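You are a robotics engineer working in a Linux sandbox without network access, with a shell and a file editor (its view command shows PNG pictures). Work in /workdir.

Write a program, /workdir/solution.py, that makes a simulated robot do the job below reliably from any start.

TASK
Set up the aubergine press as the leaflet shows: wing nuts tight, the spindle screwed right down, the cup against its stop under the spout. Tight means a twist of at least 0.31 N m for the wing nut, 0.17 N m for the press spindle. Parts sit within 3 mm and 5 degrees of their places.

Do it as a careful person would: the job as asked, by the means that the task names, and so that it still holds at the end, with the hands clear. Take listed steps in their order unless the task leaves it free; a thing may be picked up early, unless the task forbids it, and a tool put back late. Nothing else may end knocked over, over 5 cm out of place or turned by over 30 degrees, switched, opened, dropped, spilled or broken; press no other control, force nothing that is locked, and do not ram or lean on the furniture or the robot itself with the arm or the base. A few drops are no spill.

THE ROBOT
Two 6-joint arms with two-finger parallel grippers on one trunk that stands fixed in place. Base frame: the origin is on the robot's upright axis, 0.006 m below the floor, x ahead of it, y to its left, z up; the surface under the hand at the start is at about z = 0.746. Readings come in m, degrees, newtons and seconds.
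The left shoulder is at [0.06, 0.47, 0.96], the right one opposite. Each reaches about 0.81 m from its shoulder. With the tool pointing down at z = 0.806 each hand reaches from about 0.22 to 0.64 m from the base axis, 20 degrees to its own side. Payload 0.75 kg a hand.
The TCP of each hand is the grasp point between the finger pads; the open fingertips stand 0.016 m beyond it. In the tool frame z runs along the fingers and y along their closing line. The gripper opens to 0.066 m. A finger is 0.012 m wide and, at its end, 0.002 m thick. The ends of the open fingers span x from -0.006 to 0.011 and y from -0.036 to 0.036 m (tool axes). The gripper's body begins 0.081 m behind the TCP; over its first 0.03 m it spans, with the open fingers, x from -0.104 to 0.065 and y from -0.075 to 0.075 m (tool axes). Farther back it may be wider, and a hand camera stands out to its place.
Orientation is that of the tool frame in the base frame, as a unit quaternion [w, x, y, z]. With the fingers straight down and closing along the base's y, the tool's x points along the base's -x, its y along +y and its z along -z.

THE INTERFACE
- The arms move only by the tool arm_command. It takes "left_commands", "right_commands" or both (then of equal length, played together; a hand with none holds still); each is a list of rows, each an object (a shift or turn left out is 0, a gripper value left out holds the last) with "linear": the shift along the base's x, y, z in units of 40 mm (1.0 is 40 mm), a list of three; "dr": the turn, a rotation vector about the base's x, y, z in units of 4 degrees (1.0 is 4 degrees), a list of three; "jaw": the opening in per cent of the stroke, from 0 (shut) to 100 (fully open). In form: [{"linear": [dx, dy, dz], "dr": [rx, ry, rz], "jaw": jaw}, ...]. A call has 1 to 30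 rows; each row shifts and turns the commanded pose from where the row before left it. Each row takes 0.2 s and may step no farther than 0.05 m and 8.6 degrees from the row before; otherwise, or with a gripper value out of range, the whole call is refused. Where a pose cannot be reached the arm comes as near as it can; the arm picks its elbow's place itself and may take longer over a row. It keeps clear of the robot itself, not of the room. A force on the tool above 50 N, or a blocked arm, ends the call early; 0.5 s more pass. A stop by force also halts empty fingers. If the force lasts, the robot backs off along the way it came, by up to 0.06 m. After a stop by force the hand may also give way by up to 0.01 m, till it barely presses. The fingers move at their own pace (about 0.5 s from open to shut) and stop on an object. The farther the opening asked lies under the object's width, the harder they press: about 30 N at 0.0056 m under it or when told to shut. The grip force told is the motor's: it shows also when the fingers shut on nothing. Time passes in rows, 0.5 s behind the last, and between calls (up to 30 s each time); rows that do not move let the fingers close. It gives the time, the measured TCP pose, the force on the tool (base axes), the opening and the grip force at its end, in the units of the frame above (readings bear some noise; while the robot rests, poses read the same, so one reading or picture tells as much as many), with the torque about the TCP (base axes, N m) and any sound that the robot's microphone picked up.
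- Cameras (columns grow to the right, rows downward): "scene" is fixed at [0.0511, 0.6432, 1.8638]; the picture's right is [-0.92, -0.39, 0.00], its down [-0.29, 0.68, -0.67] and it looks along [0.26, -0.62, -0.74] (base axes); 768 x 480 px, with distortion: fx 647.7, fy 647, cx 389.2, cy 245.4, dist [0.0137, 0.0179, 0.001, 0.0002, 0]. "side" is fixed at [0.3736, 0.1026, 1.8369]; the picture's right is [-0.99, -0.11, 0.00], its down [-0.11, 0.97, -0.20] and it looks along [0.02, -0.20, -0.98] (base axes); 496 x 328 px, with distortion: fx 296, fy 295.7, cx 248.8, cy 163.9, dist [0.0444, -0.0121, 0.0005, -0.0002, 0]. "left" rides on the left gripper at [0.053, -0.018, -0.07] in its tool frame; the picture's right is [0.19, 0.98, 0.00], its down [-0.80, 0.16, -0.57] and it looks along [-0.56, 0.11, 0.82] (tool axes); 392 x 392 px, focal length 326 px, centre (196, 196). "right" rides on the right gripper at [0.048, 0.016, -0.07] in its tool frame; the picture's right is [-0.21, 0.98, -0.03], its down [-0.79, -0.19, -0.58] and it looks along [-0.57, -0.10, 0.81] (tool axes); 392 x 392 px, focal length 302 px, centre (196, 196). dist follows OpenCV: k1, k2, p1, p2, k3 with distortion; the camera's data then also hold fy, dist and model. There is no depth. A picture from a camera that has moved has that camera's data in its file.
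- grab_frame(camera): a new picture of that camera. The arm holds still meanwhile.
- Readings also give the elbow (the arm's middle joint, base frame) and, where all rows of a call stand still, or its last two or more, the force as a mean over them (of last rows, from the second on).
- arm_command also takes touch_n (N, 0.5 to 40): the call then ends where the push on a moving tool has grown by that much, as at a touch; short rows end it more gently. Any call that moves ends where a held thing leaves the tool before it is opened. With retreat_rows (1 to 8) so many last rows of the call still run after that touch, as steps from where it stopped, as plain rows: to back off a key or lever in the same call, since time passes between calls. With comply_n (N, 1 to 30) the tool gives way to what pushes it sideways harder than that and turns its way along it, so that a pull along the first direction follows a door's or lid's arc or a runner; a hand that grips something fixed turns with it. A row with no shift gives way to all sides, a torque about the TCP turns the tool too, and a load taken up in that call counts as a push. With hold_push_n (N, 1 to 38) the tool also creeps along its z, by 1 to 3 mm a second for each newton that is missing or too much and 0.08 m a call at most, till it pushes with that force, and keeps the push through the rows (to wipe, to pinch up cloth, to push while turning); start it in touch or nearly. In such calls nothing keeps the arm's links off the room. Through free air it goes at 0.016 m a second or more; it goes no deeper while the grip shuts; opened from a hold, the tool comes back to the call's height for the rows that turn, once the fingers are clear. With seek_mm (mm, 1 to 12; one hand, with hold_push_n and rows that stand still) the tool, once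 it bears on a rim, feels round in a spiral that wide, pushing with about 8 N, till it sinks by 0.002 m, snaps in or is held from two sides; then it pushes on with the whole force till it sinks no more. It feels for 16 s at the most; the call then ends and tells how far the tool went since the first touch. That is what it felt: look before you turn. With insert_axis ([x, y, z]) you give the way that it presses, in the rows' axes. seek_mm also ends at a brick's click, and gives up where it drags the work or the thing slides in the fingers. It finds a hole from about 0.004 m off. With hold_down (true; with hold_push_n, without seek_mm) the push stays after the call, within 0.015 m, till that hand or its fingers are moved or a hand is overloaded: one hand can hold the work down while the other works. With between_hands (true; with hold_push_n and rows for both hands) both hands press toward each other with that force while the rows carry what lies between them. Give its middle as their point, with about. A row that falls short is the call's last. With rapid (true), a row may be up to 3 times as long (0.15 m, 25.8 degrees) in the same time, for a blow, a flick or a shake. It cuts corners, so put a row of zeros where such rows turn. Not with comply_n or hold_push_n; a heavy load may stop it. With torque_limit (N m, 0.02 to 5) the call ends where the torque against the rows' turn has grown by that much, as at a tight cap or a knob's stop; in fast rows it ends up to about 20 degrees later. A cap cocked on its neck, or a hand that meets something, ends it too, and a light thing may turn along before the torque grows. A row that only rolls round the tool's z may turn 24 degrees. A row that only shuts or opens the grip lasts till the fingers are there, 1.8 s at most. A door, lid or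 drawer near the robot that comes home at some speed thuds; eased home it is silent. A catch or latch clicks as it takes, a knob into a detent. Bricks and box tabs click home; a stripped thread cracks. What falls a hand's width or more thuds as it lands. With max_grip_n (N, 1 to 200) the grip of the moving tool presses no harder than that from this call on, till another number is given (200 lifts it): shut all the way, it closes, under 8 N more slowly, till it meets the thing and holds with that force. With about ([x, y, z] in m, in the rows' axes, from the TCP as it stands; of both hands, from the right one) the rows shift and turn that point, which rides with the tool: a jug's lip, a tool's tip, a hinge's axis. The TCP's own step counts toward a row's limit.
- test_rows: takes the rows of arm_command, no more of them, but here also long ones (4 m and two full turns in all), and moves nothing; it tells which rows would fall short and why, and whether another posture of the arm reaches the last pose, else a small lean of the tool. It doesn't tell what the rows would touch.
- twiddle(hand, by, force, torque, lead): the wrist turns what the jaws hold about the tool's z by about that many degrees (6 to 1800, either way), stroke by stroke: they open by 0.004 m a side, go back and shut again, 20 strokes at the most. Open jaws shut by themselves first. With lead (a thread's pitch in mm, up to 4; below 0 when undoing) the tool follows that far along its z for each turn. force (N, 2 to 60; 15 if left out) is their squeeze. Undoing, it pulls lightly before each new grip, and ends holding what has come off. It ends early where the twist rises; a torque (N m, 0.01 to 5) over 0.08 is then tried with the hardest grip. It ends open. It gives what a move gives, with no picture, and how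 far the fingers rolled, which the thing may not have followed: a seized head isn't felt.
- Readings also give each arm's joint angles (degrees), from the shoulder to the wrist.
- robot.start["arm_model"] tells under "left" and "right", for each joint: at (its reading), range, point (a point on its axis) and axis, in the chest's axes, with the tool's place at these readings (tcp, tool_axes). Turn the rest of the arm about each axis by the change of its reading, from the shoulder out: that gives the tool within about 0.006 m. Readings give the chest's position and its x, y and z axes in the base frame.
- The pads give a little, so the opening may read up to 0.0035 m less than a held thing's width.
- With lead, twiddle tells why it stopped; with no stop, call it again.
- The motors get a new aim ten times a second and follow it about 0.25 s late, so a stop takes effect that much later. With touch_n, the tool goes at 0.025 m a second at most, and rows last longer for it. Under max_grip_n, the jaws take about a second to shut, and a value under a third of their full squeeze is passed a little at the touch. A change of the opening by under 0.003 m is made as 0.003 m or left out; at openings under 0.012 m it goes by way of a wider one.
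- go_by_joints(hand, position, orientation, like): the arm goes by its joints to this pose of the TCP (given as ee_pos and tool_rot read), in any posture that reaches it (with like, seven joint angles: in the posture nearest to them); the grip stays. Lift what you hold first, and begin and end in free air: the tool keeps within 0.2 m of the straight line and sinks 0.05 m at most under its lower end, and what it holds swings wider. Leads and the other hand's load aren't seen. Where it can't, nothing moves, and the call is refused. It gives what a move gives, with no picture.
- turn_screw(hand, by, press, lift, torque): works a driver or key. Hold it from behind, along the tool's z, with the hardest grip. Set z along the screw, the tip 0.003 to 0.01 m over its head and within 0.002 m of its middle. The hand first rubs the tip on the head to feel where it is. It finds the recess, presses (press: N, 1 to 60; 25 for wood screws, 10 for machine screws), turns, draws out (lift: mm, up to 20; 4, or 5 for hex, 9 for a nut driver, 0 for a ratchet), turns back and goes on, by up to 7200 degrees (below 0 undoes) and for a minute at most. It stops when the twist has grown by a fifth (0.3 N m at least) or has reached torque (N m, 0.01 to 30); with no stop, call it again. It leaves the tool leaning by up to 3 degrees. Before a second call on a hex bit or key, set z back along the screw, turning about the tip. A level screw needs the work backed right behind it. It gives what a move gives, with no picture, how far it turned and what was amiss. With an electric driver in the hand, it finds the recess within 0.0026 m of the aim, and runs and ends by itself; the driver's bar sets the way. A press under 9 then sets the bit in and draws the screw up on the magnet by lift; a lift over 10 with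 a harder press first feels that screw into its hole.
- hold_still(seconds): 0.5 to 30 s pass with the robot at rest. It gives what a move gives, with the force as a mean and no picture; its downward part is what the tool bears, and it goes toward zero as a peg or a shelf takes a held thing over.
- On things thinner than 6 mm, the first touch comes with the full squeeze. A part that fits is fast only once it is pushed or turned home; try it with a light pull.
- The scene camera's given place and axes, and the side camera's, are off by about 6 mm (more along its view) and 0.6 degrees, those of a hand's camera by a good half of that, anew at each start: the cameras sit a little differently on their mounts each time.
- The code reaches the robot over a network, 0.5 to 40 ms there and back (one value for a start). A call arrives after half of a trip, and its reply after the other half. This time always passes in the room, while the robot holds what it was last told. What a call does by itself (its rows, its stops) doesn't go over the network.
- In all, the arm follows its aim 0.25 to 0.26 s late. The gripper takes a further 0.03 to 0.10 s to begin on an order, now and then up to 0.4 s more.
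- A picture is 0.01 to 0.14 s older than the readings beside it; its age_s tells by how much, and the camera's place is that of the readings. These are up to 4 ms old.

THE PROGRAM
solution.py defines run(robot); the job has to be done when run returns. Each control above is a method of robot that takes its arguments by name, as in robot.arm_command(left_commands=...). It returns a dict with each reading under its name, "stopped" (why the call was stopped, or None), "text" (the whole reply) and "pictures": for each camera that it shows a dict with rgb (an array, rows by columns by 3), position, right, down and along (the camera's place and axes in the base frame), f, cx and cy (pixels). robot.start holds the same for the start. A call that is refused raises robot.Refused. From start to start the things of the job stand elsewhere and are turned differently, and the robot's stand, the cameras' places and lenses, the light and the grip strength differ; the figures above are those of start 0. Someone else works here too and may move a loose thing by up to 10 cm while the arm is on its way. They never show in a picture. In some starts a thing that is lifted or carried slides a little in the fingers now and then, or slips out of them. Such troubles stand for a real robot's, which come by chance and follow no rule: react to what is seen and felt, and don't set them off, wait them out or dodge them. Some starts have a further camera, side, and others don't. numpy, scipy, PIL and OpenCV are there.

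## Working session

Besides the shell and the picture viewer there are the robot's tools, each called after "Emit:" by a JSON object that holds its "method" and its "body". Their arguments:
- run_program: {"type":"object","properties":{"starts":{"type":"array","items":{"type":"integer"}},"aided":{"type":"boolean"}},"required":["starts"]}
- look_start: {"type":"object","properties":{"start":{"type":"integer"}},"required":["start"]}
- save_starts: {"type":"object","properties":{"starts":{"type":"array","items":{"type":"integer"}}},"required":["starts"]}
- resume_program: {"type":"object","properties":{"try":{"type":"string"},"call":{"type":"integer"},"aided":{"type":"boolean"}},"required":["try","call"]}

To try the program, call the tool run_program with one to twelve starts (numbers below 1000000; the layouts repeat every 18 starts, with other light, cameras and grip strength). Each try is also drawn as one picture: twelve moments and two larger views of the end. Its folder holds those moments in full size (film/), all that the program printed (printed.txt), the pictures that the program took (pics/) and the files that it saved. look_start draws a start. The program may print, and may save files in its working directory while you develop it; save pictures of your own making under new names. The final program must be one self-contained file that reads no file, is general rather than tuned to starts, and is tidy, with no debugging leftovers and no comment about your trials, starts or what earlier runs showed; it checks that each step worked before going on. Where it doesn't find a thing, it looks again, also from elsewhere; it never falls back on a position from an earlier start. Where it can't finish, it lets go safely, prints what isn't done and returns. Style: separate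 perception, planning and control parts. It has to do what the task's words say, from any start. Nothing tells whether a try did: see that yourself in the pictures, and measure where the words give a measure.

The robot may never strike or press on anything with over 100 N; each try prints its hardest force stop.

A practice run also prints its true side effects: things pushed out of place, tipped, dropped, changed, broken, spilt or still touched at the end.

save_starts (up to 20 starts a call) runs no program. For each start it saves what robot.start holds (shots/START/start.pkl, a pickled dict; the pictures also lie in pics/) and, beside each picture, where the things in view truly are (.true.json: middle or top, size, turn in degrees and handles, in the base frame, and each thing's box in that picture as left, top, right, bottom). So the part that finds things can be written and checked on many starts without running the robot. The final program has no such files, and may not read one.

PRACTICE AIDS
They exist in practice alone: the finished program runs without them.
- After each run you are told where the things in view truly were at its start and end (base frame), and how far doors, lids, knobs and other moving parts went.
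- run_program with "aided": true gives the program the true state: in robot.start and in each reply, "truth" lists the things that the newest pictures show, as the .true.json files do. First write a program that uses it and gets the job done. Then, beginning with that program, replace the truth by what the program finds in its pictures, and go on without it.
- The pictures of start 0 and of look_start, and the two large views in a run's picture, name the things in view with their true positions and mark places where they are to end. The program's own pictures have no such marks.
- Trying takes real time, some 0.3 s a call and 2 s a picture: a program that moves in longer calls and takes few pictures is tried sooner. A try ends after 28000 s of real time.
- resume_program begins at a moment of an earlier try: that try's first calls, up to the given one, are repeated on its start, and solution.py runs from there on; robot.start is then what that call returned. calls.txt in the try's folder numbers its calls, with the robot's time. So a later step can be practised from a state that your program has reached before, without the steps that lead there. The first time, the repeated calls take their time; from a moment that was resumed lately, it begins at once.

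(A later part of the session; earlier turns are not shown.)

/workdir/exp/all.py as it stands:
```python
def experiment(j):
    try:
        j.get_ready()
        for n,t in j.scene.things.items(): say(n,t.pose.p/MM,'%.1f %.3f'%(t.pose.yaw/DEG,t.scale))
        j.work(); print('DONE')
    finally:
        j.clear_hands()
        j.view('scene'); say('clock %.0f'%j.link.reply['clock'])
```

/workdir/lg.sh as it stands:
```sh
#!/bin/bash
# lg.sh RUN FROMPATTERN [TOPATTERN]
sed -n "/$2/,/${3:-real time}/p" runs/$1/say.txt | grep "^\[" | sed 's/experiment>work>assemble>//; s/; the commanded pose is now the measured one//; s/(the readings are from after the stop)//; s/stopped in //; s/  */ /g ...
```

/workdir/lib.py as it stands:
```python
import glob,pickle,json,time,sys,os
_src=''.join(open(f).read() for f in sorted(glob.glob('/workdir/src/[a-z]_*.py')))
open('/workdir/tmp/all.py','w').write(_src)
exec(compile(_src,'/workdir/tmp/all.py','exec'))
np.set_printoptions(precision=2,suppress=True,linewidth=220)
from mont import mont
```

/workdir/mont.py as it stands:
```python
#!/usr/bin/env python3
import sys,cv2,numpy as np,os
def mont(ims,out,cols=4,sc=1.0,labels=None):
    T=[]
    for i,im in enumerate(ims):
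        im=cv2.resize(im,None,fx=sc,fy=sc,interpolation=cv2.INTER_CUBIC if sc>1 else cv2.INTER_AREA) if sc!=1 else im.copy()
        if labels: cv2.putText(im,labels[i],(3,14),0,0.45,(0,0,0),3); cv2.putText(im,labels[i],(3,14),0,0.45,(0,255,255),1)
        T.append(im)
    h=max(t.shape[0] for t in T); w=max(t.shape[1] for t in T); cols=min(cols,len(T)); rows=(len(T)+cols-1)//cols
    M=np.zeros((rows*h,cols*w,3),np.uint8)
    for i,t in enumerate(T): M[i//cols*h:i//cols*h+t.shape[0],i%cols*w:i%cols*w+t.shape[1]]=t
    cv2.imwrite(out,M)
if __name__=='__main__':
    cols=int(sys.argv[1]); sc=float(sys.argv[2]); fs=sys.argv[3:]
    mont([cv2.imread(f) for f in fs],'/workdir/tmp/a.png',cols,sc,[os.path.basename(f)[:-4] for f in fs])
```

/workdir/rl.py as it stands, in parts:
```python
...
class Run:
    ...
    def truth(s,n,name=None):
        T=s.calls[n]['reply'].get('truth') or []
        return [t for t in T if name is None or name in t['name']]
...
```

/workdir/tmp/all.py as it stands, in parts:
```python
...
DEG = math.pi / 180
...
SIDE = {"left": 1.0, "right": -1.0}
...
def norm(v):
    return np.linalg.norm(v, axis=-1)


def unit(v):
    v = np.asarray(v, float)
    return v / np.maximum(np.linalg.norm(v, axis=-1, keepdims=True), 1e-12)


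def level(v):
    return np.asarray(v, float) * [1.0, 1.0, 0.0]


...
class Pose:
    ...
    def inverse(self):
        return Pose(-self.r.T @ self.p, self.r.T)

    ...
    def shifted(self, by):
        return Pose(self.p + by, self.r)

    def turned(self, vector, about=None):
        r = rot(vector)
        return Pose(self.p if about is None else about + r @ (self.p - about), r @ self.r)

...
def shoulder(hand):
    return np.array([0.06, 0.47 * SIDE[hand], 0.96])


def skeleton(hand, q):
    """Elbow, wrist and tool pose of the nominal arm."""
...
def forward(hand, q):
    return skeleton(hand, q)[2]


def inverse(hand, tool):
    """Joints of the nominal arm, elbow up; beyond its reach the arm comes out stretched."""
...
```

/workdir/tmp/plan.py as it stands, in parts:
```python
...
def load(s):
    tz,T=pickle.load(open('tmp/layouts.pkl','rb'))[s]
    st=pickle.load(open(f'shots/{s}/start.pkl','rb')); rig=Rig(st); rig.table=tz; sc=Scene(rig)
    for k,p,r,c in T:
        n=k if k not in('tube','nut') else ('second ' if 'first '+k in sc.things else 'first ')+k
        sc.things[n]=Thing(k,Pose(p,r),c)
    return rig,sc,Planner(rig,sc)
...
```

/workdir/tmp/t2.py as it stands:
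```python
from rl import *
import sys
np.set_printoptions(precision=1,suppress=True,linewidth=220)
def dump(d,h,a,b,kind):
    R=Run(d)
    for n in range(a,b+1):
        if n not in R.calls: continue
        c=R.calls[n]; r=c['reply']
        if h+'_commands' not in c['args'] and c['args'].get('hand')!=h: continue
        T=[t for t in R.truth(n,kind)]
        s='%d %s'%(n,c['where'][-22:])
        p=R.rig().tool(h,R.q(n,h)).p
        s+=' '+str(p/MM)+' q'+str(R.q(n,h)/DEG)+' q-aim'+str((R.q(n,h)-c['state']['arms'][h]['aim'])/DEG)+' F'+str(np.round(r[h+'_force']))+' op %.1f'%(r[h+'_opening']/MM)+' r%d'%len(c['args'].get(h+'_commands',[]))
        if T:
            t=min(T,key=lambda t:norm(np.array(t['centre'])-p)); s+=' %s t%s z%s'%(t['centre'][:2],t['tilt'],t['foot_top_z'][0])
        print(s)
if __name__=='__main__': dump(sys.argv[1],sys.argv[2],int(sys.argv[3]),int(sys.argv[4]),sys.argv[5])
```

```bash
cd /workdir; cat runs/015_start12/say.txt | sed 's/  */ /g' | cut -c1-150
```

```text
[501] creep [0. 0.44 0.59]
[503] rows step [-0.13 -0.18 0. 0. 0.23 -0.24] err [-0.12 -0.41 0.27 0.07 -0.25 -0.08] miss [-0.7 -0.99 -3.41] 0.9
[504] rows step [0.23 0.12 0. 0. 0.6 0. ] err [-0.12 0.48 -0.03 0.23 0.19 -0.22] miss [-0.18 -0.85 5.66] 0.9
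[505] rows step [ 0. -0.36 0. 0. -0.54 0.16] err [ 0.05 0.31 -0.26 -0.06 0.47 -0.13] miss [ 0.44 -0.38 2.8 ] 0.9
[506] rows step [ 0. -0.14 0. 0. -0.67 0. ] err [-0.03 0.05 -0.15 0.07 0.11 -0.02] miss [-0.07 0.05 -0.19] 0.9
[507] rows step [0.1 0.19 0. 0. 0.35 0.16] err [-0.08 0.27 -0.19 -0.17 0.08 0. ] miss [-1.21 -0.79 1.76] 0.9
[508] rows step [ 0. -0.14 0. 0. -0.31 0. ] err [-0.2 0.04 -0.15 0.49 0.15 -0.47] miss [-0.57 -0.61 -0.32] 1.0
[509] rows step [ 0.21 -0.14 0. 0. 0.4 0.21] err [-0.09 -0.11 -0.02 -0.01 0.15 -0.02] miss [-0.52 -1.09 -1.31] 0.9
[510] rows step [ 0. -0.19 0. -0.38 0.18 0.2 ] err [-0.06 0.12 0.09 -0.23 0.14 0.11] miss [-0.46 -1.48 2.26] 0.9
[511] rows step [ 0.62 0.15 0. 0. -0.35 0.47] err [-0.1 0.15 -0.17 0.35 -0.27 -0.38] miss [-1.19 0.77 -0.48] 0.9
[512] rows step [-0.37 -0.13 0. 0. 0.28 -0.22] err [-0.16 0.04 -0.86 0.33 0.94 -0.47] miss [-0.52 -0.9 -3.98] 0.9
[513] rows step [ 0. 0.76 0. 0. -1.38 0. ] err [-0. 0.62 -0.57 0.14 0.29 -0.03] miss [-0.32 0.83 3.89] 0.9
[514] rows step [ 0. -0.76 0. -0.8 0.83 0.58] err [ 0.05 -0.41 0.06 -0.2 -0.33 -0.04] miss [-0.69 0.4 -5.41] 0.9
[515] rows step [0.44 0.46 0. 0. 0.49 0.53] err [ 0.03 0.05 0.04 -0.04 0.17 0.1 ] miss [ 0.62 -0.19 0.92] 0.9
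[516] rows step [-0.11 0.17 0. 0. -0.32 0. ] err [-0.08 0.47 -0.46 -0.29 0.38 0.18] miss [-1.43 -1.06 2.71] 1.0
[517] rows step [ 0. -0.45 0. 0.54 0.22 -0.54] err [ 0.03 0.51 -0.69 -0.01 0.85 -0.08] miss [ 0.45 -0. 2.33] 0.9
[518] rows step [-0.13 -0.15 0. 0. 0. 0. ] err [-0.13 0.06 -0.51 0.12 0.48 -0.2 ] miss [-1.11 -0.6 -2.69] 0.9
[519] rows step [0. 0. 0. 0. 0. 0.] err [ 0.07 -0.18 0.21 -0.08 -0.19 0.33] miss [ 0.09 1.12 -1.21] 0.9
[520] rows step [ 0. -0.19 0.67 0.22 0. -0.32] err [-0.02 0.01 0.09 0.02 -0.19 -0.23] miss [-0.51 0.12 -0.58] 0.9
[521] rows step [ 0. -0.12 0. 0.17 -1.08 0. ] err [ 0. 0.1 -0.42 -0.27 0.34 0. ] miss [-0.78 -0.5 -1.37] 0.9
[522] rows step [0.16 0.32 0. 0. 0.32 0.37] err [ 0.11 0.43 0.02 -0.08 0.2 -0.03] miss [1.1 0.53 5.17] 0.9
[523] rows step [-0.24 -0.37 0. 0. 0.21 0. ] err [-0.01 -0.05 -0.19 -0.19 0.49 0.17] miss [ 0.03 -0.96 -1.69] 0.9
[524] rows step [0.16 0. 0. 0. 0. 0. ] err [-0.05 0.04 0.05 -0.1 -0.3 -0.12] miss [-1.62 0.23 0.05] 1.0
[525] rows step [-0.09 0.21 0. 0. 0. 0. ] err [-0.2 0.17 0.04 0.33 -0.11 -0.24] miss [-1.36 -0.6 1.1 ] 0.8
[526] rows step [ 0. -0.55 0. 0.24 0.24 0. ] err [-0.13 -0.2 0.01 0.56 0.09 -0.34] miss [ 0.02 -0.04 -2.91] 1.0
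[527] rows step [0.13 0. 0. 0. 0. 0. ] err [-0.09 0.09 0.29 -0.07 -0.31 -0.16] miss [-1.5 -0.49 1.25] 0.8
[528] rows step [ 0.08 0.43 0. 0. -0.78 0. ] err [-0.02 -0.08 0.12 0.06 -0.11 0.01] miss [-0.19 0.06 -0.89] 1.0
[529] rows step [ 0.1 -0.59 0. 0. 0.33 0. ] err [-0.08 -0.03 -0.29 0.34 0.64 -0.5 ] miss [ 0.7 -0.65 -1.54] 0.9
[530] rows step [ 0.09 0.74 0. 0. -0.83 0.35] err [ 0.13 0.02 0.56 -0.19 -0.39 0.07] miss [0.93 0.55 2.94] 0.9
[531] rows step [ 0. -0.5 0. -1.44 0.31 1.02] err [ 0.02 -0.33 0.1 0.27 -0.02 -0.13] miss [ 0.74 0.7 -3.69] 0.9
[532] rows step [0. 0. 0. 0. 0. 0.] err [ 0.01 0.1 0.02 -0.2 -0.17 0.08] miss [-1.25 0.31 0.55] 0.9
[533] rows step [0. 0. 0. 0. 0. 0.] err [0. 0. 0. 0. 0. 0.] miss [ 0.06 0.03 -1.14] 0.9
[534] rows step [0. 0.16 0.65 0. 0. 0. ] err [-0.05 0.02 0.38 0.17 -0.35 -0.12] miss [-0.15 -0.2 1.51] 0.9
[535] rows step [ 0. -0.29 0. 0.41 -0.44 -0.22] err [ 0.04 -0.22 0.04 0.05 -0.27 -0.29] miss [-0.29 0.97 -3.4 ] 0.9
[536] rows step [ 0. -0.29 0. 0. 0. 0.22] err [-0.05 -0.01 -0.19 0.16 0.08 -0.37] miss [ 0.11 0.05 -1.46] 0.9
[537] rows step [ 0. 0. 0. -0.41 0.52 0.54] err [ 0.03 -0.11 0.03 -0.35 0.17 0.06] miss [-0.19 -0.86 0.1 ] 1.1
[538] rows step [ 0.16 0.81 0. 0. -0.82 0.32] err [-0.01 0. -0.03 0.05 -0.06 -0.03] miss [-0.15 0.3 -0.63] 0.9
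[539] rows step [-0.19 -0.13 0. 0. -0.18 -0.16] err [-0.08 0.08 -0.02 0.31 0.09 -0.24] miss [ 0.09 -0.17 0.93] 0.9
[540] rows step [ 0.15 -0.57 0. 0. 0.48 0. ] err [ 0. 0.15 -0.36 -0.02 0.57 -0.1 ] miss [ 0.39 -0.46 0.17] 0.9
[541] rows step [0. 0.34 0. 0. 0. 0.2 ] err [ 0.09 0.26 0.02 -0.43 0.08 0.64] miss [ 0.31 -0.42 2.92] 0.9
[542] rows step [ 0. -0.47 0. 0.29 -0.69 -0.46] err [ 0.01 -0.44 0.25 -0.05 -0.42 0.2 ] miss [-0.39 0.26 -4.53] 0.9
[544] joints step [-0.1 0.17 0. 0. 0.91 -0.18] err [-0.07 -0.2 0.31 0.1 -0.36 -0.04] miss [-0.47 -0.24 -1.18] 0.7
[545] joints step [0.17 0. 0. 0. 0.62 0. ] err [-0.02 0.06 -0.14 0.13 0.05 0.17] miss [-0.29 0.55 0.27] 0.8
[546] joints step [ 0. 0. 0. -0.2 -0.24 0. ] err [ 0.05 -0.12 0.18 -0.07 -0.02 0.11] miss [ 0.53 0.02 -0.56] 0.7
[547] joints step [ 0. 0.11 0. -0.18 -0.62 0. ] err [ 0. -0. 0.15 -0.23 -0.25 -0.01] miss [-0.65 -0.22 0.39] 0.7
[548] joints step [ 0. 0.12 0. 0.62 0.4 -0.23] err [-0.06 0.12 -0.16 -0.07 -0.3 0.12] miss [-1.71 0.31 -0.73] 0.7
[549] joints step [ 0. 0. 0. -0.2 0. 0. ] err [ 0.03 0.03 -0.06 -0.01 -0.02 0.11] miss [-0.06 0.58 -0.35] 0.7
[550] joints step [ 0. -0.17 0. 0.45 0.52 -0.35] err [-0.01 -0.08 0.14 0.4 -0.01 -0.34] miss [ 0.86 0.54 -0.2 ] 0.8
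[551] joints step [-0.27 -0.29 0. 0. 0.18 0. ] err [ 0.07 0.03 -0.05 -0.2 0.23 0.13] miss [ 0.52 -0.1 0.24] 0.7
[552] joints step [ 0.48 0.31 0. 0. -0.31 0.29] err [-0.06 -0.1 -0.04 0.07 -0.51 -0.22] miss [-1.63 0.78 -3.08] 0.7
[553] joints step [-0.35 0. 0. 0. 0.41 0. ] err [ 0.06 0.2 0.13 -0.18 0.2 0.05] miss [ 0.87 -0.49 2.87] 0.8
[554] joints step [ 0. 0.25 0. -0.41 -1.66 0.23] err [-0. 0.2 -0.03 0.19 0.25 -0.12] miss [ 0.97 -0.05 2.85] 0.7
[555] joints step [-0.21 -0.56 0. 0. 0.35 -0.16] err [-0.07 -0.04 0.16 0.2 0.09 -0.36] miss [ 0.37 -0.82 1.09] 0.8
[556] joints step [0.45 0. 0. 0. 0. 0.53] err [ 0.1 -0.16 0.06 -0.41 -0.46 0.37] miss [-0.76 0.62 -3.03] 0.7
[557] joints step [ 0. 0.41 0. -0.32 0.25 0. ] err [-0.01 -0.01 0.23 -0.11 -0.04 0.01] miss [ 0.24 -0.63 1.49] 0.7
[558] joints step [ 0. -0.27 0. 0. 0. 0.25] err [-0.02 0.09 -0.15 -0.33 0.29 0.23] miss [-0.48 -1.36 0.58] 0.8
[559] joints step [0. 0. 0. 0. 0. 0.] err [ 0. -0.2 0.25 -0.09 -0.56 -0.02] miss [-1.03 0.57 -2.46] 0.7
[560] joints step [-0.1 -0.1 0. 0. 0.47 0. ] err [-0.09 0.01 0.03 0.31 0.2 -0.25] miss [ 0.39 -0.59 0.74] 0.8
[561] joints step [ 0. 0. 0. 0.62 0.24 -0.46] err [-0.03 -0.03 0.11 -0.01 0.04 0.01] miss [ 0.1 -0.56 -0.56] 0.7
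[562] joints step [ 0. 0. 0. 0.21 -1.33 0. ] err [ 0.02 0.05 -0.14 0.09 -0.19 0.13] miss [-0.33 0.93 -0.32] 0.7
[563] joints step [ 0. 0.22 0. 0.21 0.6 -0.46] err [ 0. 0.18 0.13 0.08 0. -0.03] miss [ 0.52 -0.09 3.22] 0.8
[564] joints step [ 0. -0.17 0. -0.7 0.3 0.43] err [-0.02 -0.28 0.17 -0.09 -0.24 -0.03] miss [-0.49 -0.18 -2.82] 0.7
[565] joints step [ 0. 0. 0. 0.57 0.46 -0.28] err [ 0.05 -0.17 0.27 -0.15 -0.19 -0.08] miss [ 0.17 -0.06 -0.59] 0.7
[566] joints step [-0.17 0.41 0. 0. -0.38 0. ] err [-0.01 0.01 -0.05 -0.28 -0.11 0.06] miss [-1.05 -0.38 -0.71] 0.8
[567] joints step [ 0. -0.35 0. 0. 0.3 0.25] err [-0.03 -0.12 0.06 -0.29 -0.09 0.31] miss [-1.19 -1.19 -1.33] 0.7
[568] joints step [0.28 0. 0. 0. 0.24 0. ] err [-0.03 -0.01 0.02 0.09 -0.07 0.09] miss [-0.3 0.11 0.7 ] 0.8
[569] joints step [ 0. 0.56 0. 0. -0.87 -0.24] err [-0.03 -0.02 0.12 0.01 -0.12 -0.18] miss [ 0.08 -0. 0.37] 0.7
[570] joints step [ 0. -0.65 0. 0.36 0.34 0. ] err [ 0.06 0.17 0.01 -0.15 0.41 0.1 ] miss [ 1.15 -0.74 3.24] 0.8
[571] joints step [ 0. 0.42 0. 0.25 -0.91 0. ] err [-0.07 -0.07 0.09 0.08 -0.42 -0.13] miss [-1.06 0.14 -0.94] 0.7
[572] joints step [-0.22 -0.22 0. 0. 0.81 -0.3 ] err [ 0.11 -0.22 0.13 -0.31 -0.22 0.18] miss [ 0.1 0.44 -2.12] 0.8
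[573] joints step [ 0. -0.16 0. 0.25 0.34 0. ] err [-0.08 -0.11 -0.23 -0.07 -0.03 -0.2 ] miss [-1.34 -0.45 -2.91] 0.7
[574] joints step [0. 0.4 0. 0.19 0. 0. ] err [-0.03 -0.18 0.06 0.14 -0.15 0. ] miss [ 0.19 -0.05 -1.82] 0.8
[575] joints step [0. 0.54 0. 0. 0.62 0. ] err [ 0. 0.05 0.17 0.01 -0.06 0.04] miss [ 0.22 -0.18 1.36] 0.7
[576] joints step [ 0.09 -0.24 0. 0. -0.48 0. ] err [-0.02 -0.11 0.02 0.12 -0.26 -0.21] miss [-0.54 0.49 -1.82] 0.7
[577] joints step [ 0. -0.39 0. 0. 0. 0. ] err [ 0.05 -0.15 -0.19 -0.01 0.17 0.08] miss [ 0.5 -0.13 -2.48] 0.7
[578] joints step [ 0. 0. 0. -0.44 0.49 0.28] err [-0. -0.01 0.07 -0.33 0.1 0.36] miss [-0.19 -1.14 0.39] 0.8
[579] joints step [ 0.19 0.83 0. 0. -0.84 0. ] err [-0.08 -0.15 0.07 0.27 -0.59 -0.19] miss [-1.14 0.84 -2.49] 0.7
[580] joints step [-0.17 0. 0. 0. 0.24 -0.18] err [-0.03 0.37 -0.27 0.02 0.41 -0.2 ] miss [ 0.14 -0.58 3.93] 0.7
[581] joints step [ 0.17 -0.79 0. 0. 0.44 0.29] err [-0.09 -0.09 0.3 0.16 0.04 -0.17] miss [ 0.47 -1.24 1.55] 0.8
[582] joints step [ 0. 0.32 0. 0. -0.26 0. ] err [ 0.09 0.17 0.04 -0.12 0.1 0.3 ] miss [ 0.51 -0.09 2.56] 0.7
[583] joints step [ 0. -0.41 0. 0. -0.61 0. ] err [ 0.03 -0.07 -0.03 -0. -0.19 -0.12] miss [-0.48 0.15 -1.16] 0.8
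[583] real time 887 s, cpu 1 s
```

```bash
cd /workdir && cat > tmp/sid3.py <<'E'
from rl import *
D=[]
for d in sorted(glob.glob('runs/01[34]_*/log.pkl')):
    R=Run(d.split('/')[1])
    for n,c in R.calls.items():
        r=c['reply']
        for h in SIDE:
            rows=c['args'].get(h+'_commands')
            if not rows or 'travel' not in c['where'] or r['stopped'] or len(rows)>=30 or len(rows)<6 or 'screw' in c['where'] or 'engage' in c['where'] or n<4 or n>420: continue
            aim=c['state']['arms'][h]['aim']; P=forward(h,aim); A=[aim]
            for w in rows[::-1][2:5]:
                P=P.turned(-np.array(w['dr'])*4*DEG).shifted(-np.array(w['linear'])*0.04); A.append(inverse(h,P))
            q=R.q(n,h); held=c['state']['held'].get(h)
            T=[t for t in R.truth(n,'basket')]
            D.append(dict(run=d.split('/')[1],n=n,h=h,q=q,e=(q-aim)/DEG,way=(A[0]-A[2])/DEG,held=held and held[0],F=np.array(r[h+'_force']),T=np.array(r[h+'_ft_torque']),load=c['state']['arms'][h].get('load'),b=T and T[0],where=c['where']))
pickle.dump(D,open('tmp/sid3.pkl','wb'))
E
./py tmp/sid3.py; cat > tmp/sid4.py <<'E'
from lib import *
D=pickle.load(open('tmp/sid3.pkl','rb'))
def feat(d):
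    e,w,t=skeleton(d['h'],d['q']); u=unit(level(w-shoulder(d['h'])))
    return [(e-shoulder(d['h']))@u,(w-e)@u,(t.p-w)@u,1]
C={}
for j in(1,2):
  for s in(-1,1):
    S=[d for d in D if not d['held'] and d['way'][j]*s>0.3]
    A=np.array([feat(d) for d in S]); y=np.array([d['e'][j] for d in S])
    f=least_squares(lambda p:A@p-y,np.zeros(4),loss='cauchy',f_scale=0.3); C[j,s]=f.x
    print(j,s,len(S),f.x,'rms %.2f'%f.fun.std())
    print('    ',' '.join('%s%s:%.1f'%(r[9:],h[0],-np.median([v for v,d in zip(f.fun,S) if d['run']==r and d['h']==h] or [0])) for r in sorted({d['run'] for d in S}) for h in SIDE if r<'014'or 1))
for d in D:
    if d['held']=='basket' and abs(d['way'][1])>0.1 and d['b'] and 'centre' not in d['where']:
        s=int(np.sign(d['way'][1])); f=feat(d); e,w,t=skeleton(d['h'],d['q']); u=unit(level(w-shoulder(d['h']))); L=(np.array(d['b']['centre'])-shoulder(d['h']))@u
        print(d['run'],d['n'],d['h'][0],'up  ' if s<0 else 'down','L %.2f'%L,'e %.1f'%d['e'][1],'extra/L %.1f'%((d['e'][1]-C[1,s]@f)/L),'load',d['load'] and round(d['load'],1),'F',d['F'].round(),'T %.2f'%norm(d['T'][:2]),d['where'].split('>')[-4],d['b']['foot_top_z'][0])
E
./py tmp/sid4.py | cut -c1-420 | head -90
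```

```text
1 -1 695 [4.96 1.7  1.73 1.07] rms 0.40
     0l:0.0 0r:-0.0 10l:0.1 10r:-0.2 13l:-0.1 13r:0.2 15l:0.0 15r:0.0 2l:-0.1 2r:-0.1 3l:-0.1 3r:0.0 4l:0.1 4r:-0.0 5l:0.3 5r:-0.1 7l:-0.1 7r:0.1 9l:0.1 9r:-0.0 0l:0.1 0r:0.1 10l:0.3 10r:-0.0 11l:-0.1 11r:-0.1 12l:-0.0 12r:0.3 16l:-0.2 16r:-0.2 17l:-0.1 17r:0.7 4l:0.1 4r:-0.1 6l:-0.1 6r:0.1 8l:0.1 8r:0.5 9l:0.0 9r:0.0
1 1 818 [ 1.69  0.77  0.66 -0.26] rms 0.38
     0l:-0.0 0r:0.1 10l:-0.2 10r:-0.1 13l:-0.0 13r:-0.0 15l:0.2 15r:-0.0 2l:-0.0 2r:-0.1 3l:0.0 3r:-0.2 4l:-0.1 4r:-0.0 5l:0.1 5r:-0.0 7l:-0.2 7r:-0.1 9l:0.1 9r:0.1 0l:0.2 0r:0.2 10l:-0.0 10r:0.1 11l:-0.1 11r:-0.1 12l:0.2 12r:0.5 16l:-0.0 16r:-0.1 17l:-0.1 17r:0.8 4l:0.1 4r:0.1 6l:-0.0 6r:0.4 8l:-0.0 8r:0.7 9l:0.0 9r:0.1
2 -1 732 [-0.2   2.31 -0.38  0.09] rms 0.61
     0l:-0.0 0r:0.1 10l:0.0 10r:0.2 13l:0.1 13r:-0.0 15l:-0.2 15r:0.1 2l:0.3 2r:0.2 3l:-0.1 3r:0.1 4l:0.0 4r:-0.0 5l:-0.3 5r:-0.0 7l:-0.1 7r:0.1 9l:0.1 9r:-0.0 0l:-0.1 0r:-0.3 10l:-0.1 10r:0.1 11l:-0.2 11r:0.1 12l:-0.0 12r:-0.4 16l:0.1 16r:0.2 17l:0.2 17r:-0.5 4l:-0.1 4r:-0.0 6l:0.1 6r:-0.2 8l:-0.1 8r:-0.6 9l:0.0 9r:-0.0
2 1 602 [-0.04  1.5  -0.32 -0.5 ] rms 0.43
     0l:0.0 0r:0.4 10l:0.0 10r:0.2 13l:-0.0 13r:-0.0 15l:-0.0 15r:0.2 2l:-0.0 2r:0.4 3l:-0.1 3r:0.2 4l:-0.2 4r:-0.1 5l:-0.3 5r:-0.0 7l:0.1 7r:0.0 9l:-0.0 9r:0.0 0l:0.2 0r:-0.2 10l:-0.1 10r:0.1 11l:-0.2 11r:0.2 12l:0.1 12r:-0.7 16l:0.1 16r:0.1 17l:0.1 17r:-0.1 4l:-0.0 4r:-0.0 6l:-0.2 6r:0.1 8l:-0.0 8r:-0.6 9l:0.2 9r:-0.2
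013_start0 71 r up   L 0.67 e 3.6 extra/L 0.7 load None F [  1.   1. -12.] T 0.36 take 0.766
013_start0 83 r down L 0.56 e 0.6 extra/L 0.4 load None F [-13. -11.  -3.] T 0.42 insert 0.831
013_start10 70 l up   L 0.45 e 3.0 extra/L 1.0 load None F [  0.   1. -11.] T 0.39 take 0.766
013_start10 73 l down L 0.69 e 0.6 extra/L 0.2 load None F [ 4. -4.  4.] T 0.48 insert 0.816
013_start10 81 l up   L 0.70 e 3.9 extra/L 1.0 load None F [ 24. -26.  -5.] T 0.51 insert 0.81
013_start13 71 l up   L 0.44 e 2.9 extra/L 1.0 load None F [  2.  -2. -11.] T 0.38 take 0.779
013_start13 74 l down L 0.70 e 1.0 extra/L 0.7 load None F [ 4. -3.  4.] T 0.40 insert 0.832
013_start13 81 l up   L 0.70 e 3.2 extra/L 0.2 load None F [ 15. -14.  -2.] T 0.38 insert 0.829
013_start15 70 r up   L 0.62 e 3.7 extra/L 1.1 load None F [ -3.  -2. -12.] T 0.30 take 0.758
013_start15 72 r down L 0.64 e 0.8 extra/L 0.5 load None F [-16. -14.  -2.] T 0.22 insert 0.819
013_start15 79 r down L 0.63 e 0.7 extra/L 0.4 load None F [-20. -18.  -3.] T 0.31 insert 0.811
013_start2 72 l up   L 0.42 e 2.5 extra/L 0.2 load None F [ -0.   0. -13.] T 0.38 take 0.77
013_start2 75 l down L 0.69 e 0.5 extra/L -0.0 load None F [ 2. -2.  3.] T 0.40 insert 0.826
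013_start2 84 l up   L 0.68 e 3.2 extra/L 0.2 load None F [ 24. -21.  -4.] T 0.32 insert 0.818
013_start3 71 r up   L 0.70 e 3.8 extra/L 0.9 load None F [ -1.   0. -11.] T 0.33 take 0.755
013_start3 82 r down L 0.62 e 0.8 extra/L 0.5 load None F [-14. -16.  -2.] T 0.31 insert 0.816
013_start4 71 r up   L 0.70 e 5.8 extra/L 3.7 load None F [  7.  10. -20.] T 0.48 take 0.742
013_start5 69 l up   L 0.48 e 3.7 extra/L 2.2 load None F [  1.  -2. -16.] T 0.51 take 0.764
013_start5 72 l down L 0.71 e 1.3 extra/L 1.1 load None F [ 4. -3.  1.] T 0.53 insert 0.819
013_start5 80 l down L 0.70 e 1.6 extra/L 1.6 load None F [-20.  23.  -7.] T 0.44 insert 0.82
013_start7 82 l up   L 0.55 e 3.0 extra/L 0.4 load None F [  1.  -1. -12.] T 0.33 take 0.77
013_start7 84 l down L 0.49 e 0.0 extra/L -0.5 load None F [ 1. -2.  3.] T 0.33 insert 0.753
013_start7 91 l down L 0.49 e 0.4 extra/L 0.1 load None F [-5. 12.  1.] T 0.40 insert 0.748
013_start7 117 r up   L 0.56 e 3.4 extra/L 1.2 load None F [  0.   0. -12.] T 0.31 take 0.768
013_start7 119 r down L 0.62 e 0.7 extra/L 0.5 load None F [-19. -14.  -3.] T 0.28 insert 0.824
013_start7 126 r down L 0.61 e 0.6 extra/L 0.3 load None F [-21. -16.  -5.] T 0.31 insert 0.819
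013_start9 80 l up   L 0.63 e 5.1 extra/L 3.3 load None F [ 27. -19. -15.] T 0.39 take 0.751
014_start0 69 r up   L 0.68 e 4.3 extra/L 1.8 load 0.0 F [  1.   1. -12.] T 0.34 lift 0.767
014_start0 70 r up   L 0.68 e 4.2 extra/L 1.6 load 3.0 F [11. 16. -8.] T 0.13 lift 0.782
014_start0 82 r down L 0.56 e 0.7 extra/L 0.7 load 2.6 F [-13. -11.  -5.] T 0.46 insert 0.836
014_start10 71 l up   L 0.45 e 2.9 extra/L 0.8 load 0.0 F [ -1.   0. -11.] T 0.38 lift 0.766
014_start10 74 l down L 0.69 e 0.9 extra/L 0.5 load 1.9 F [1. 1. 4.] T 0.49 insert 0.822
014_start10 84 l up   L 0.70 e 3.9 extra/L 1.1 load 1.9 F [ 25. -26.  -4.] T 0.45 insert 0.824
014_start11 71 l up   L 0.41 e 2.6 extra/L 0.6 load 0.0 F [  0.   1. -13.] T 0.40 lift 0.779
014_start11 74 l down L 0.73 e 1.2 extra/L 0.9 load 1.7 F [ 1. -0.  2.] T 0.44 insert 0.836
014_start11 81 l down L 0.73 e 0.6 extra/L 0.1 load 1.7 F [-13.  13.  -2.] T 0.08 insert 0.83
014_start12 71 l up   L 0.48 e 3.1 extra/L 0.9 load 0.0 F [  1.   0. -12.] T 0.32 lift 0.769
014_start12 72 l up   L 0.49 e 2.9 extra/L 0.5 load 1.7 F [ 11. -14. -10.] T 0.04 lift 0.774
014_start12 75 l down L 0.73 e 1.1 extra/L 0.8 load 1.2 F [ 1. -1.  2.] T 0.41 insert 0.822
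014_start12 128 r up   L 0.65 e 5.1 extra/L 3.2 load 0.0 F [  1.   2. -13.] T 0.42 lift 0.83
014_start12 129 r up   L 0.65 e 4.9 extra/L 3.0 load 2.8 F [  7.   8. -11.] T 0.30 lift 0.844
014_start12 131 r down L 0.65 e 1.7 extra/L 1.9 load 2.4 F [-3. -3.  1.] T 0.45 insert 0.831
014_start12 140 r down L 0.65 e 2.0 extra/L 2.3 load 2.4 F [-19. -20.  -5.] T 0.42 insert 0.822
014_start16 71 r up   L 0.66 e 3.2 extra/L 0.3 load 0.0 F [ -1.  -1. -11.] T 0.32 lift 0.763
014_start16 74 r down L 0.64 e 0.4 extra/L -0.1 load 0.7 F [4. 5. 4.] T 0.35 insert 0.83
014_start16 83 r down L 0.63 e 0.4 extra/L -0.0 load 0.7 F [4. 4. 3.] T 0.38 insert 0.824
014_start17 70 l up   L 0.48 e 3.9 extra/L 2.7 load 0.0 F [  0.   1. -19.] T 0.55 lift 0.744
014_start17 71 l up   L 0.49 e 3.9 extra/L 2.7 load 4.7 F [ -1.  -1. -16.] T 0.42 lift 0.756
014_start17 74 l down L 0.70 e 3.1 extra/L 3.6 load 4.7 F [ -6.   6. -11.] T 0.28 insert 0.825
014_start17 83 l down L 0.70 e 1.5 extra/L 1.4 load 4.7 F [-23.  29.  -8.] T 0.63 insert 0.816
014_start4 70 r up   L 0.71 e 6.1 extra/L 4.2 load 0.0 F [  8.  12. -21.] T 0.53 lift 0.742
014_start4 95 r up   L 0.70 e 5.9 extra/L 3.9 load 0.0 F [  7.  11. -20.] T 0.47 lift 0.741
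014_start4 136 r up   L 0.69 e 6.0 extra/L 4.0 load 0.0 F [  7.  13. -18.] T 0.52 lift 0.742
014_start4 164 r up   L 0.69 e 5.3 extra/L 3.1 load 0.0 F [  4.   6. -19.] T 0.40 lift 0.741
014_start6 73 l up   L 0.42 e 3.4 extra/L 2.2 load 0.0 F [  1.  -1. -17.] T 0.70 lift 0.76
014_start6 74 l up   L 0.43 e 3.3 extra/L 2.0 load 4.0 F [  5.  -7. -16.] T 0.26 lift 0.769
014_start6 77 l down L 0.69 e 1.5 extra/L 1.4 load 3.6 F [ 1.  0. -1.] T 0.61 insert 0.819
014_start6 86 l down L 0.69 e 1.3 extra/L 1.2 load 3.6 F [-21.  24.  -9.] T 0.51 insert 0.812
014_start8 71 l up   L 0.48 e 3.6 extra/L 2.0 load 0.0 F [  1.  -0. -15.] T 0.50 lift 0.759
014_start8 72 l up   L 0.49 e 3.5 extra/L 1.8 load 3.5 F [  2.  -1. -15.] T 0.64 lift 0.77
014_start8 76 l down L 0.73 e 1.7 extra/L 1.6 load 3.2 F [-23.  26.  -6.] T 0.18 insert 0.827
014_start9 72 l up   L 0.57 e 3.9 extra/L 1.9 load 0.0 F [  0.   0. -14.] T 0.36 lift 0.767
014_start9 73 l up   L 0.58 e 3.9 extra/L 1.8 load 3.0 F [  7.  -4. -12.] T 0.19 lift 0.778
014_start9 75 l down L 0.50 e 0.7 extra/L 0.8 load 2.9 F [ 1. -2.  2.] T 0.39 insert 0.763
014_start9 85 l down L 0.49 e 0.4 extra/L 0.2 load 2.9 F [-10.  11.  -2.] T 0.35 insert 0.753
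014_start9 113 r up   L 0.56 e 3.7 extra/L 1.7 load 0.0 F [ -1.  -2. -14.] T 0.40 lift 0.769
014_start9 114 r up   L 0.56 e 3.7 extra/L 1.7 load 2.6 F [  1.   5. -12.] T 0.42 lift 0.78
014_start9 116 r down L 0.59 e 0.9 extra/L 0.8 load 2.6 F [-21. -18.  -8.] T 0.17 insert 0.841
014_start9 125 r down L 0.59 e 0.7 extra/L 0.5 load 2.6 F [-20. -18.  -7.] T 0.44 insert 0.83
```

```bash
cd /workdir && ./lg.sh 014_start0 "= second nut" "not to be" | cut -c1-150 | head -60; ./py tmp/t2.py 014_start0 left 596 601 nut | cut -c1-190;  ./py tmp/t2.py 014_start0 right 682 708 nut | cut -c1-190
```

```text
[585] ===== second nut clock 1293
[585] LEG second nut left 0.11 relay lean 15 cant 0 ((0, 0, 8.5), 0)
[589] fit#153 nut [589] q0.74 n134 d [-0.68 -0.28 0.67] [ 0. 0. -0.03]
[591] fit#154 nut [589, 591] q0.75 n278 d [ 0.6 0.11 -0.37] [ 0. 0. -0.32]
[598] opening 17.2 for 18.0
[599] STOPPED row 9 (left hand): the held thing left the tool bring>take>lift>slide>travel>follow
[600] MISHAP the left arm was stopped: row 9 (left hand): the held thing left the tool
[615] fit#155 block [608, 610, 613, 614, 615] q0.85 n466 d [ 0.23 0.16 -0.22] [-0. -0. 0.02]
[615] fit#156 cup [608, 610, 613, 614, 615] q0.79 n952 d [ 2.77 2.52 -0.02] [ 0. -0. 0.]
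[615] fit#157 spindle [608, 610, 613, 614, 615] q0.76 n102 d [ 0.2 0.11 -0.01] [0. 0. 0.13]
[615] fit#158 nut [608, 610, 613, 614, 615] q0.72 n538 d [-0.05 -2.23 0.28] [ -0. 0. -12.28]
[615] fit#159 nut [608, 610, 613, 614, 615] q0.28 n231 d [10.27 0.24 0.08] [0. 0. 0.08]
[615] fit#160 nut [608, 610, 613, 614, 615] q0.00 n0 d [0. 0. 0.] [0. 0. 0.]
[615] fit#161 nut [608, 610, 613, 614, 615] q0.00 n0 d [0. 0. 0.] [0. 0. 0.]
[615] LEG second nut left 0.10 relay lean 15 cant 0 ((0, 0, 8.5), 0)
[618] fit#162 nut [618] q0.72 n140 d [-0.47 -0.01 0.14] [ 0. 0. -0.26]
[620] fit#163 nut [618, 620] q0.75 n282 d [ 0.4 0.08 -0.3 ] [ 0. 0. -0.16]
[628] opening 17.2 for 18.0
[629] load 0.7 [0.492, 0.167, 0.785] yaw -102.0 tilt 0 z [0.773, 0.797]
[630] fit#164 nut left [630] q0.68 n102 d [ 0.39 -0.23 -1.72] [ 1.85 -0.67 -0.74]
[639] fit#165 nut left [632, 634, 637] q0.67 n198 d [-0.97 0.42 2.11] [-0.28 -0.29 0.12]
[650] left 0.0 [0.289, -0.058, 0.758] yaw -80.0 tilt 1 z [0.746, 0.77]
[655] LEG second nut right 0.06 lean 15 cant 0 ((0, 0, 8.5), 0)
[661] fit#166 nut [661] q0.74 n144 d [ 1.16 -1.06 0.26] [-0. 0. -0.15]
[663] fit#167 nut [661, 663] q0.77 n289 d [ 0.1 -0.27 -0.24] [-0. 0. 0.12]
[673] opening 17.2 for 18.0
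[674] load 0.7 [0.292, -0.057, 0.788] yaw -80.0 tilt 0 z [0.776, 0.799]
[675] fit#168 nut right [675] q0.76 n100 d [ 0.63 0.39 -0.17] [-1.06 -0.47 -0.1 ]
[683] fit#169 press [677, 680, 682] q0.59 n63 d [-0.82 -0.53 -0.23] [-0. -0. -0.16]
[683] fit#170 nut right [677, 680, 682] q0.79 n214 d [-0.12 0.07 0.12] [0.33 0.04 0.08]
[703] left 0.7 [0.515, -0.259, 0.954] yaw -156.0 tilt 0 z [0.942, 0.966]
[706] STOPPED row 8 (right hand): the held thing left the tool bring>insert>engage>slide>travel>follow
[707] MISHAP the right arm was stopped: row 8 (right hand): the held thing left the tool
[721] fit#171 block [715, 717, 719, 720, 721] q0.87 n515 d [ 0.21 -0.01 -0.22] [-0. 0. -0.]
[721] fit#172 cup [715, 717, 719, 720, 721] q0.78 n464 d [1.37 3.6 0.15] [ 0. -0. -0.]
[721] fit#173 spindle [715, 717, 719, 720, 721] q0.78 n117 d [ 0. 0.14 -0.18] [ 0. -0. 0.44]
[721] fit#174 nut [715, 717, 719, 720, 721] q0.32 n230 d [-2.78 -4.25 0.05] [ 0. 0. -2.6]
[721] fit#175 nut [715, 717, 719, 720, 721] q0.47 n357 d [ 1.5 -2.14 0.14] [ 0. 0. -11.65]
[721] fit#176 nut [715, 717, 719, 720, 721] q0.46 n302 d [ 1.13 -4.42 0.02] [-0. 0. 27.14]
[721] fit#177 nut [715, 717, 719, 720, 721] q0.35 n319 d [ 0.66 -4.37 0.13] [ 0. 0. -9.83]
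[776] MISHAP the second nut is not to be found
596 ake>reach>settle>nudge [499.3 161.5 767.2] q[ 29.7  48.1  73.1  17.   56.7 -82.8] q-aim[ 0.1  0.5  0.1 -0.1  0.1  0.1] F[-10.   6.   4.] op 37.7 r2 [0.497, 0.165] t0 z0.746
597 ake>reach>settle>nudge [500.1 161.4 767.5] q[ 29.7  48.2  72.8  16.8  57.  -82.8] q-aim[ 0.1  3.1 -0.3 -0.3  0.5  0.1] F[-4.  2. -6.] op 37.7 r2 [0.497, 0.165] t0 z0.746
598 >bring>take>grasp>jaws [500.2 161.6 767.5] q[ 29.7  48.2  72.8  16.8  56.9 -82.4] q-aim[ 0.1  3.1 -0.3 -0.3  0.4  0.4] F[ 4. -2. -1.] op 17.2 r2 [0.498, 0.164] t0 z0.746
599 ft>slide>travel>follow [502.2 161.  795.8] q[ 29.6  45.5  72.   16.1  60.1 -81. ] q-aim[ 0.1  3.4 -0.1 -0.  -0.   0.1] F[ 7. -4.  0.] op 0.0 r9 [0.493, 0.166] t0 z0.746
600 e>travel>follow>anchor [502.4 161.  795.8] q[ 29.6  45.5  71.9  16.1  60.1 -81. ] q-aim[-0.   0.  -0.1 -0.   0.  -0. ] F[12. -7. -2.] op 0.0 r0 [0.493, 0.166] t0 z0.746
601 ssemble>make_safe>jaws [502.4 160.9 795.7] q[ 29.6  45.6  71.9  16.1  60.1 -80.8] q-aim[ 0.1  1.8 -0.1 -0.1  0.3  0.1] F[10. -5. -3.] op 0.0 r2 [0.493, 0.166] t0 z0.746
684 rt>slide>travel>follow [ 515.5 -260.1  974.2] q[24.  19.5 81.1  3.  65.2  5.9] q-aim[-0.2  3.8 -1.4  0.3  1.  -1.2] F[17.  8.  2.] op 17.2 r8 [0.515, -0.256] t0 z0.951
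685 ng>insert>settle>nudge [ 515.6 -260.4  968.7] q[23.8 20.2 80.9  3.5 65.5  5.6] q-aim[-0.2  1.5 -0.4  0.2  0.  -1.1] F[-15.  -6.  -4.] op 17.2 r2 [0.515, -0.256] t1 z0.945
686 ng>insert>settle>nudge [ 516.2 -262.   970.8] q[23.9 20.1 80.6  2.9 65.9  5.9] q-aim[-0.4  3.7 -0.5  0.1  0.1 -1.1] F[ 3.  1. -8.] op 17.2 r2 [0.515, -0.258] t1 z0.947
687 ng>insert>settle>nudge [ 516.2 -261.8  972.2] q[23.9 20.1 80.4  2.9 66.1  5.8] q-aim[-0.1  2.4 -0.5 -0.1  0.  -1. ] F[ 1.  0. -1.] op 17.2 r2 [0.515, -0.258] t1 z0.949
688 ng>insert>settle>nudge [ 516.2 -261.8  972.1] q[23.8 20.3 80.   3.  66.6  5.7] q-aim[-0.1  1.3 -0.7 -0.   0.2 -1. ] F[-7. -2. -0.] op 17.0 r2 [0.515, -0.258] t2 z0.948
689 ng>insert>settle>nudge [ 516.1 -261.7  970.4] q[23.8 20.5 80.   3.  66.6  5.7] q-aim[-0.1  1.4 -0.5 -0.  -0.1 -1. ] F[-11.  -4.  -3.] op 17.0 r2 [0.515, -0.258] t2 z0.946
690 ng>insert>settle>nudge [ 515.6 -263.3  970.7] q[23.5 20.5 79.8  3.4 67.2  5.4] q-aim[-0.3  2.5 -0.6  0.3  0.4 -1.2] F[-10.  -4.  -5.] op 17.0 r2 [0.515, -0.259] t2 z0.947
691 ng>insert>settle>nudge [ 516.  -263.1  971.9] q[23.5 20.6 79.5  3.4 67.4  5.4] q-aim[-0.4  2.6 -0.8  0.   0.6 -1. ] F[-10.  -3.  -6.] op 17.0 r2 [0.515, -0.259] t2 z0.948
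692 ng>insert>settle>nudge [ 516.  -263.1  971.9] q[23.5 20.6 79.5  3.4 67.4  5.4] q-aim[-0.4  2.5 -0.6  0.   0.4 -1. ] F[-10.  -3.  -7.] op 17.0 r2 [0.515, -0.259] t2 z0.948
693 ng>insert>settle>nudge [ 516.  -263.1  971.9] q[23.5 20.6 79.5  3.4 67.4  5.4] q-aim[-0.4  2.5 -0.6  0.   0.4 -1. ] F[-8. -5. -6.] op 17.0 r2 [0.515, -0.259] t2 z0.948
694 ng>insert>settle>nudge [ 516.  -263.1  971.9] q[23.5 20.6 79.5  3.4 67.4  5.4] q-aim[-0.4  2.5 -0.6  0.   0.4 -1. ] F[-9. -4. -6.] op 17.0 r2 [0.515, -0.259] t2 z0.948
695 ng>insert>settle>nudge [ 516.  -263.1  971.9] q[23.5 20.6 79.5  3.4 67.4  5.4] q-aim[-0.4  2.5 -0.6  0.   0.4 -1. ] F[-9. -3. -6.] op 17.0 r2 [0.515, -0.259] t2 z0.948
696 ng>insert>settle>nudge [ 516.  -263.1  971.9] q[23.5 20.6 79.5  3.4 67.4  5.4] q-aim[-0.4  2.5 -0.6  0.   0.4 -1. ] F[-8. -4. -6.] op 17.0 r2 [0.515, -0.259] t2 z0.948
697 ng>insert>settle>nudge [ 516.  -263.1  971.9] q[23.5 20.6 79.5  3.4 67.4  5.4] q-aim[-0.4  2.5 -0.6  0.   0.4 -1. ] F[-10.  -2.  -5.] op 17.0 r2 [0.515, -0.259] t2 z0.948
698 ng>insert>settle>nudge [ 516.  -263.1  971.9] q[23.5 20.6 79.5  3.4 67.4  5.4] q-aim[-0.4  2.5 -0.6  0.   0.4 -1. ] F[-9. -3. -6.] op 17.0 r2 [0.515, -0.259] t2 z0.948
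699 ing>insert>lower>nudge [ 516.9 -262.7  968.4] q[23.6 21.1 79.2  3.3 67.5  5.5] q-aim[-0.3  1.6 -0.9 -0.1  0.5 -0.9] F[-9. -4. -1.] op 17.0 r2 [0.516, -0.259] t3 z0.944
700 ing>insert>lower>nudge [ 517.  -262.6  966.2] q[23.6 21.5 79.   3.4 67.8  5.3] q-aim[-0.4  1.5 -0.9  0.2  0.3 -1.2] F[-14.  -5.  -1.] op 17.0 r2 [0.516, -0.259] t3 z0.942
701 ing>insert>lower>nudge [ 516.9 -262.6  965.8] q[23.5 21.6 79.   3.5 67.9  5.3] q-aim[-0.4  1.1 -0.7  0.1  0.1 -1. ] F[-8. -3.  3.] op 17.2 r2 [0.515, -0.259] t0 z0.943
702 ing>insert>lower>nudge [ 516.9 -262.6  965.7] q[23.5 21.7 78.8  3.5 68.1  5.3] q-aim[-0.4  0.7 -0.7  0.1  0.2 -1. ] F[-10.  -5.   4.] op 17.0 r2 [0.515, -0.259] t0 z0.943
703 ing>insert>lower>nudge [ 517.3 -262.6  965.5] q[23.6 21.9 78.5  3.4 68.5  5.4] q-aim[-0.3  0.4 -1.  -0.   0.8 -1. ] F[-18.  -8.   7.] op 17.0 r2 [0.515, -0.259] t0 z0.942
704 ge>swing>travel>follow [ 516.8 -263.2  965.2] q[27.1 30.9 63.8 -5.7 86.8 99.2] q-aim[-0.4  1.3 -0.5  0.2  0.1 -1.4] F[-20. -10.  -4.] op 17.0 r30 [0.515, -0.259] t0 z0.942
705 ge>swing>travel>follow [ 516.8 -263.2  965.2] q[27.1 30.9 63.8 -5.7 86.8 99.4] q-aim[-0.4  1.3 -0.5  0.2  0.1 -1.3] F[-20. -11.  -4.] op 17.0 r2 [0.515, -0.259] t0 z0.942
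706 ge>slide>travel>follow [ 517.5 -261.6  975. ] q[27.  30.8 62.1 -5.1 88.3 98.9] q-aim[-0.5  3.2 -0.3  0.7 -0.2 -1. ] F[8. 3. 4.] op 0.0 r8 [0.515, -0.259] t0 z0.942
707 e>travel>follow>anchor [ 515.5 -261.5  972.3] q[27.2 30.6 62.9 -5.1 87.9 99.6] q-aim[ 0.1 -0.2  0.8  0.  -0.3  0.6] F[20.  8.  3.] op 0.0 r0 [0.515, -0.259] t0 z0.942
708 ssemble>make_safe>jaws [ 515.4 -261.5  972.3] q[27.2 30.6 62.9 -5.1 87.9 99.7] q-aim[-0.2  2.4  0.2  0.1 -0.  -0.3] F[20.  8.  3.] op 0.0 r2 [0.515, -0.259] t0 z0.942
```

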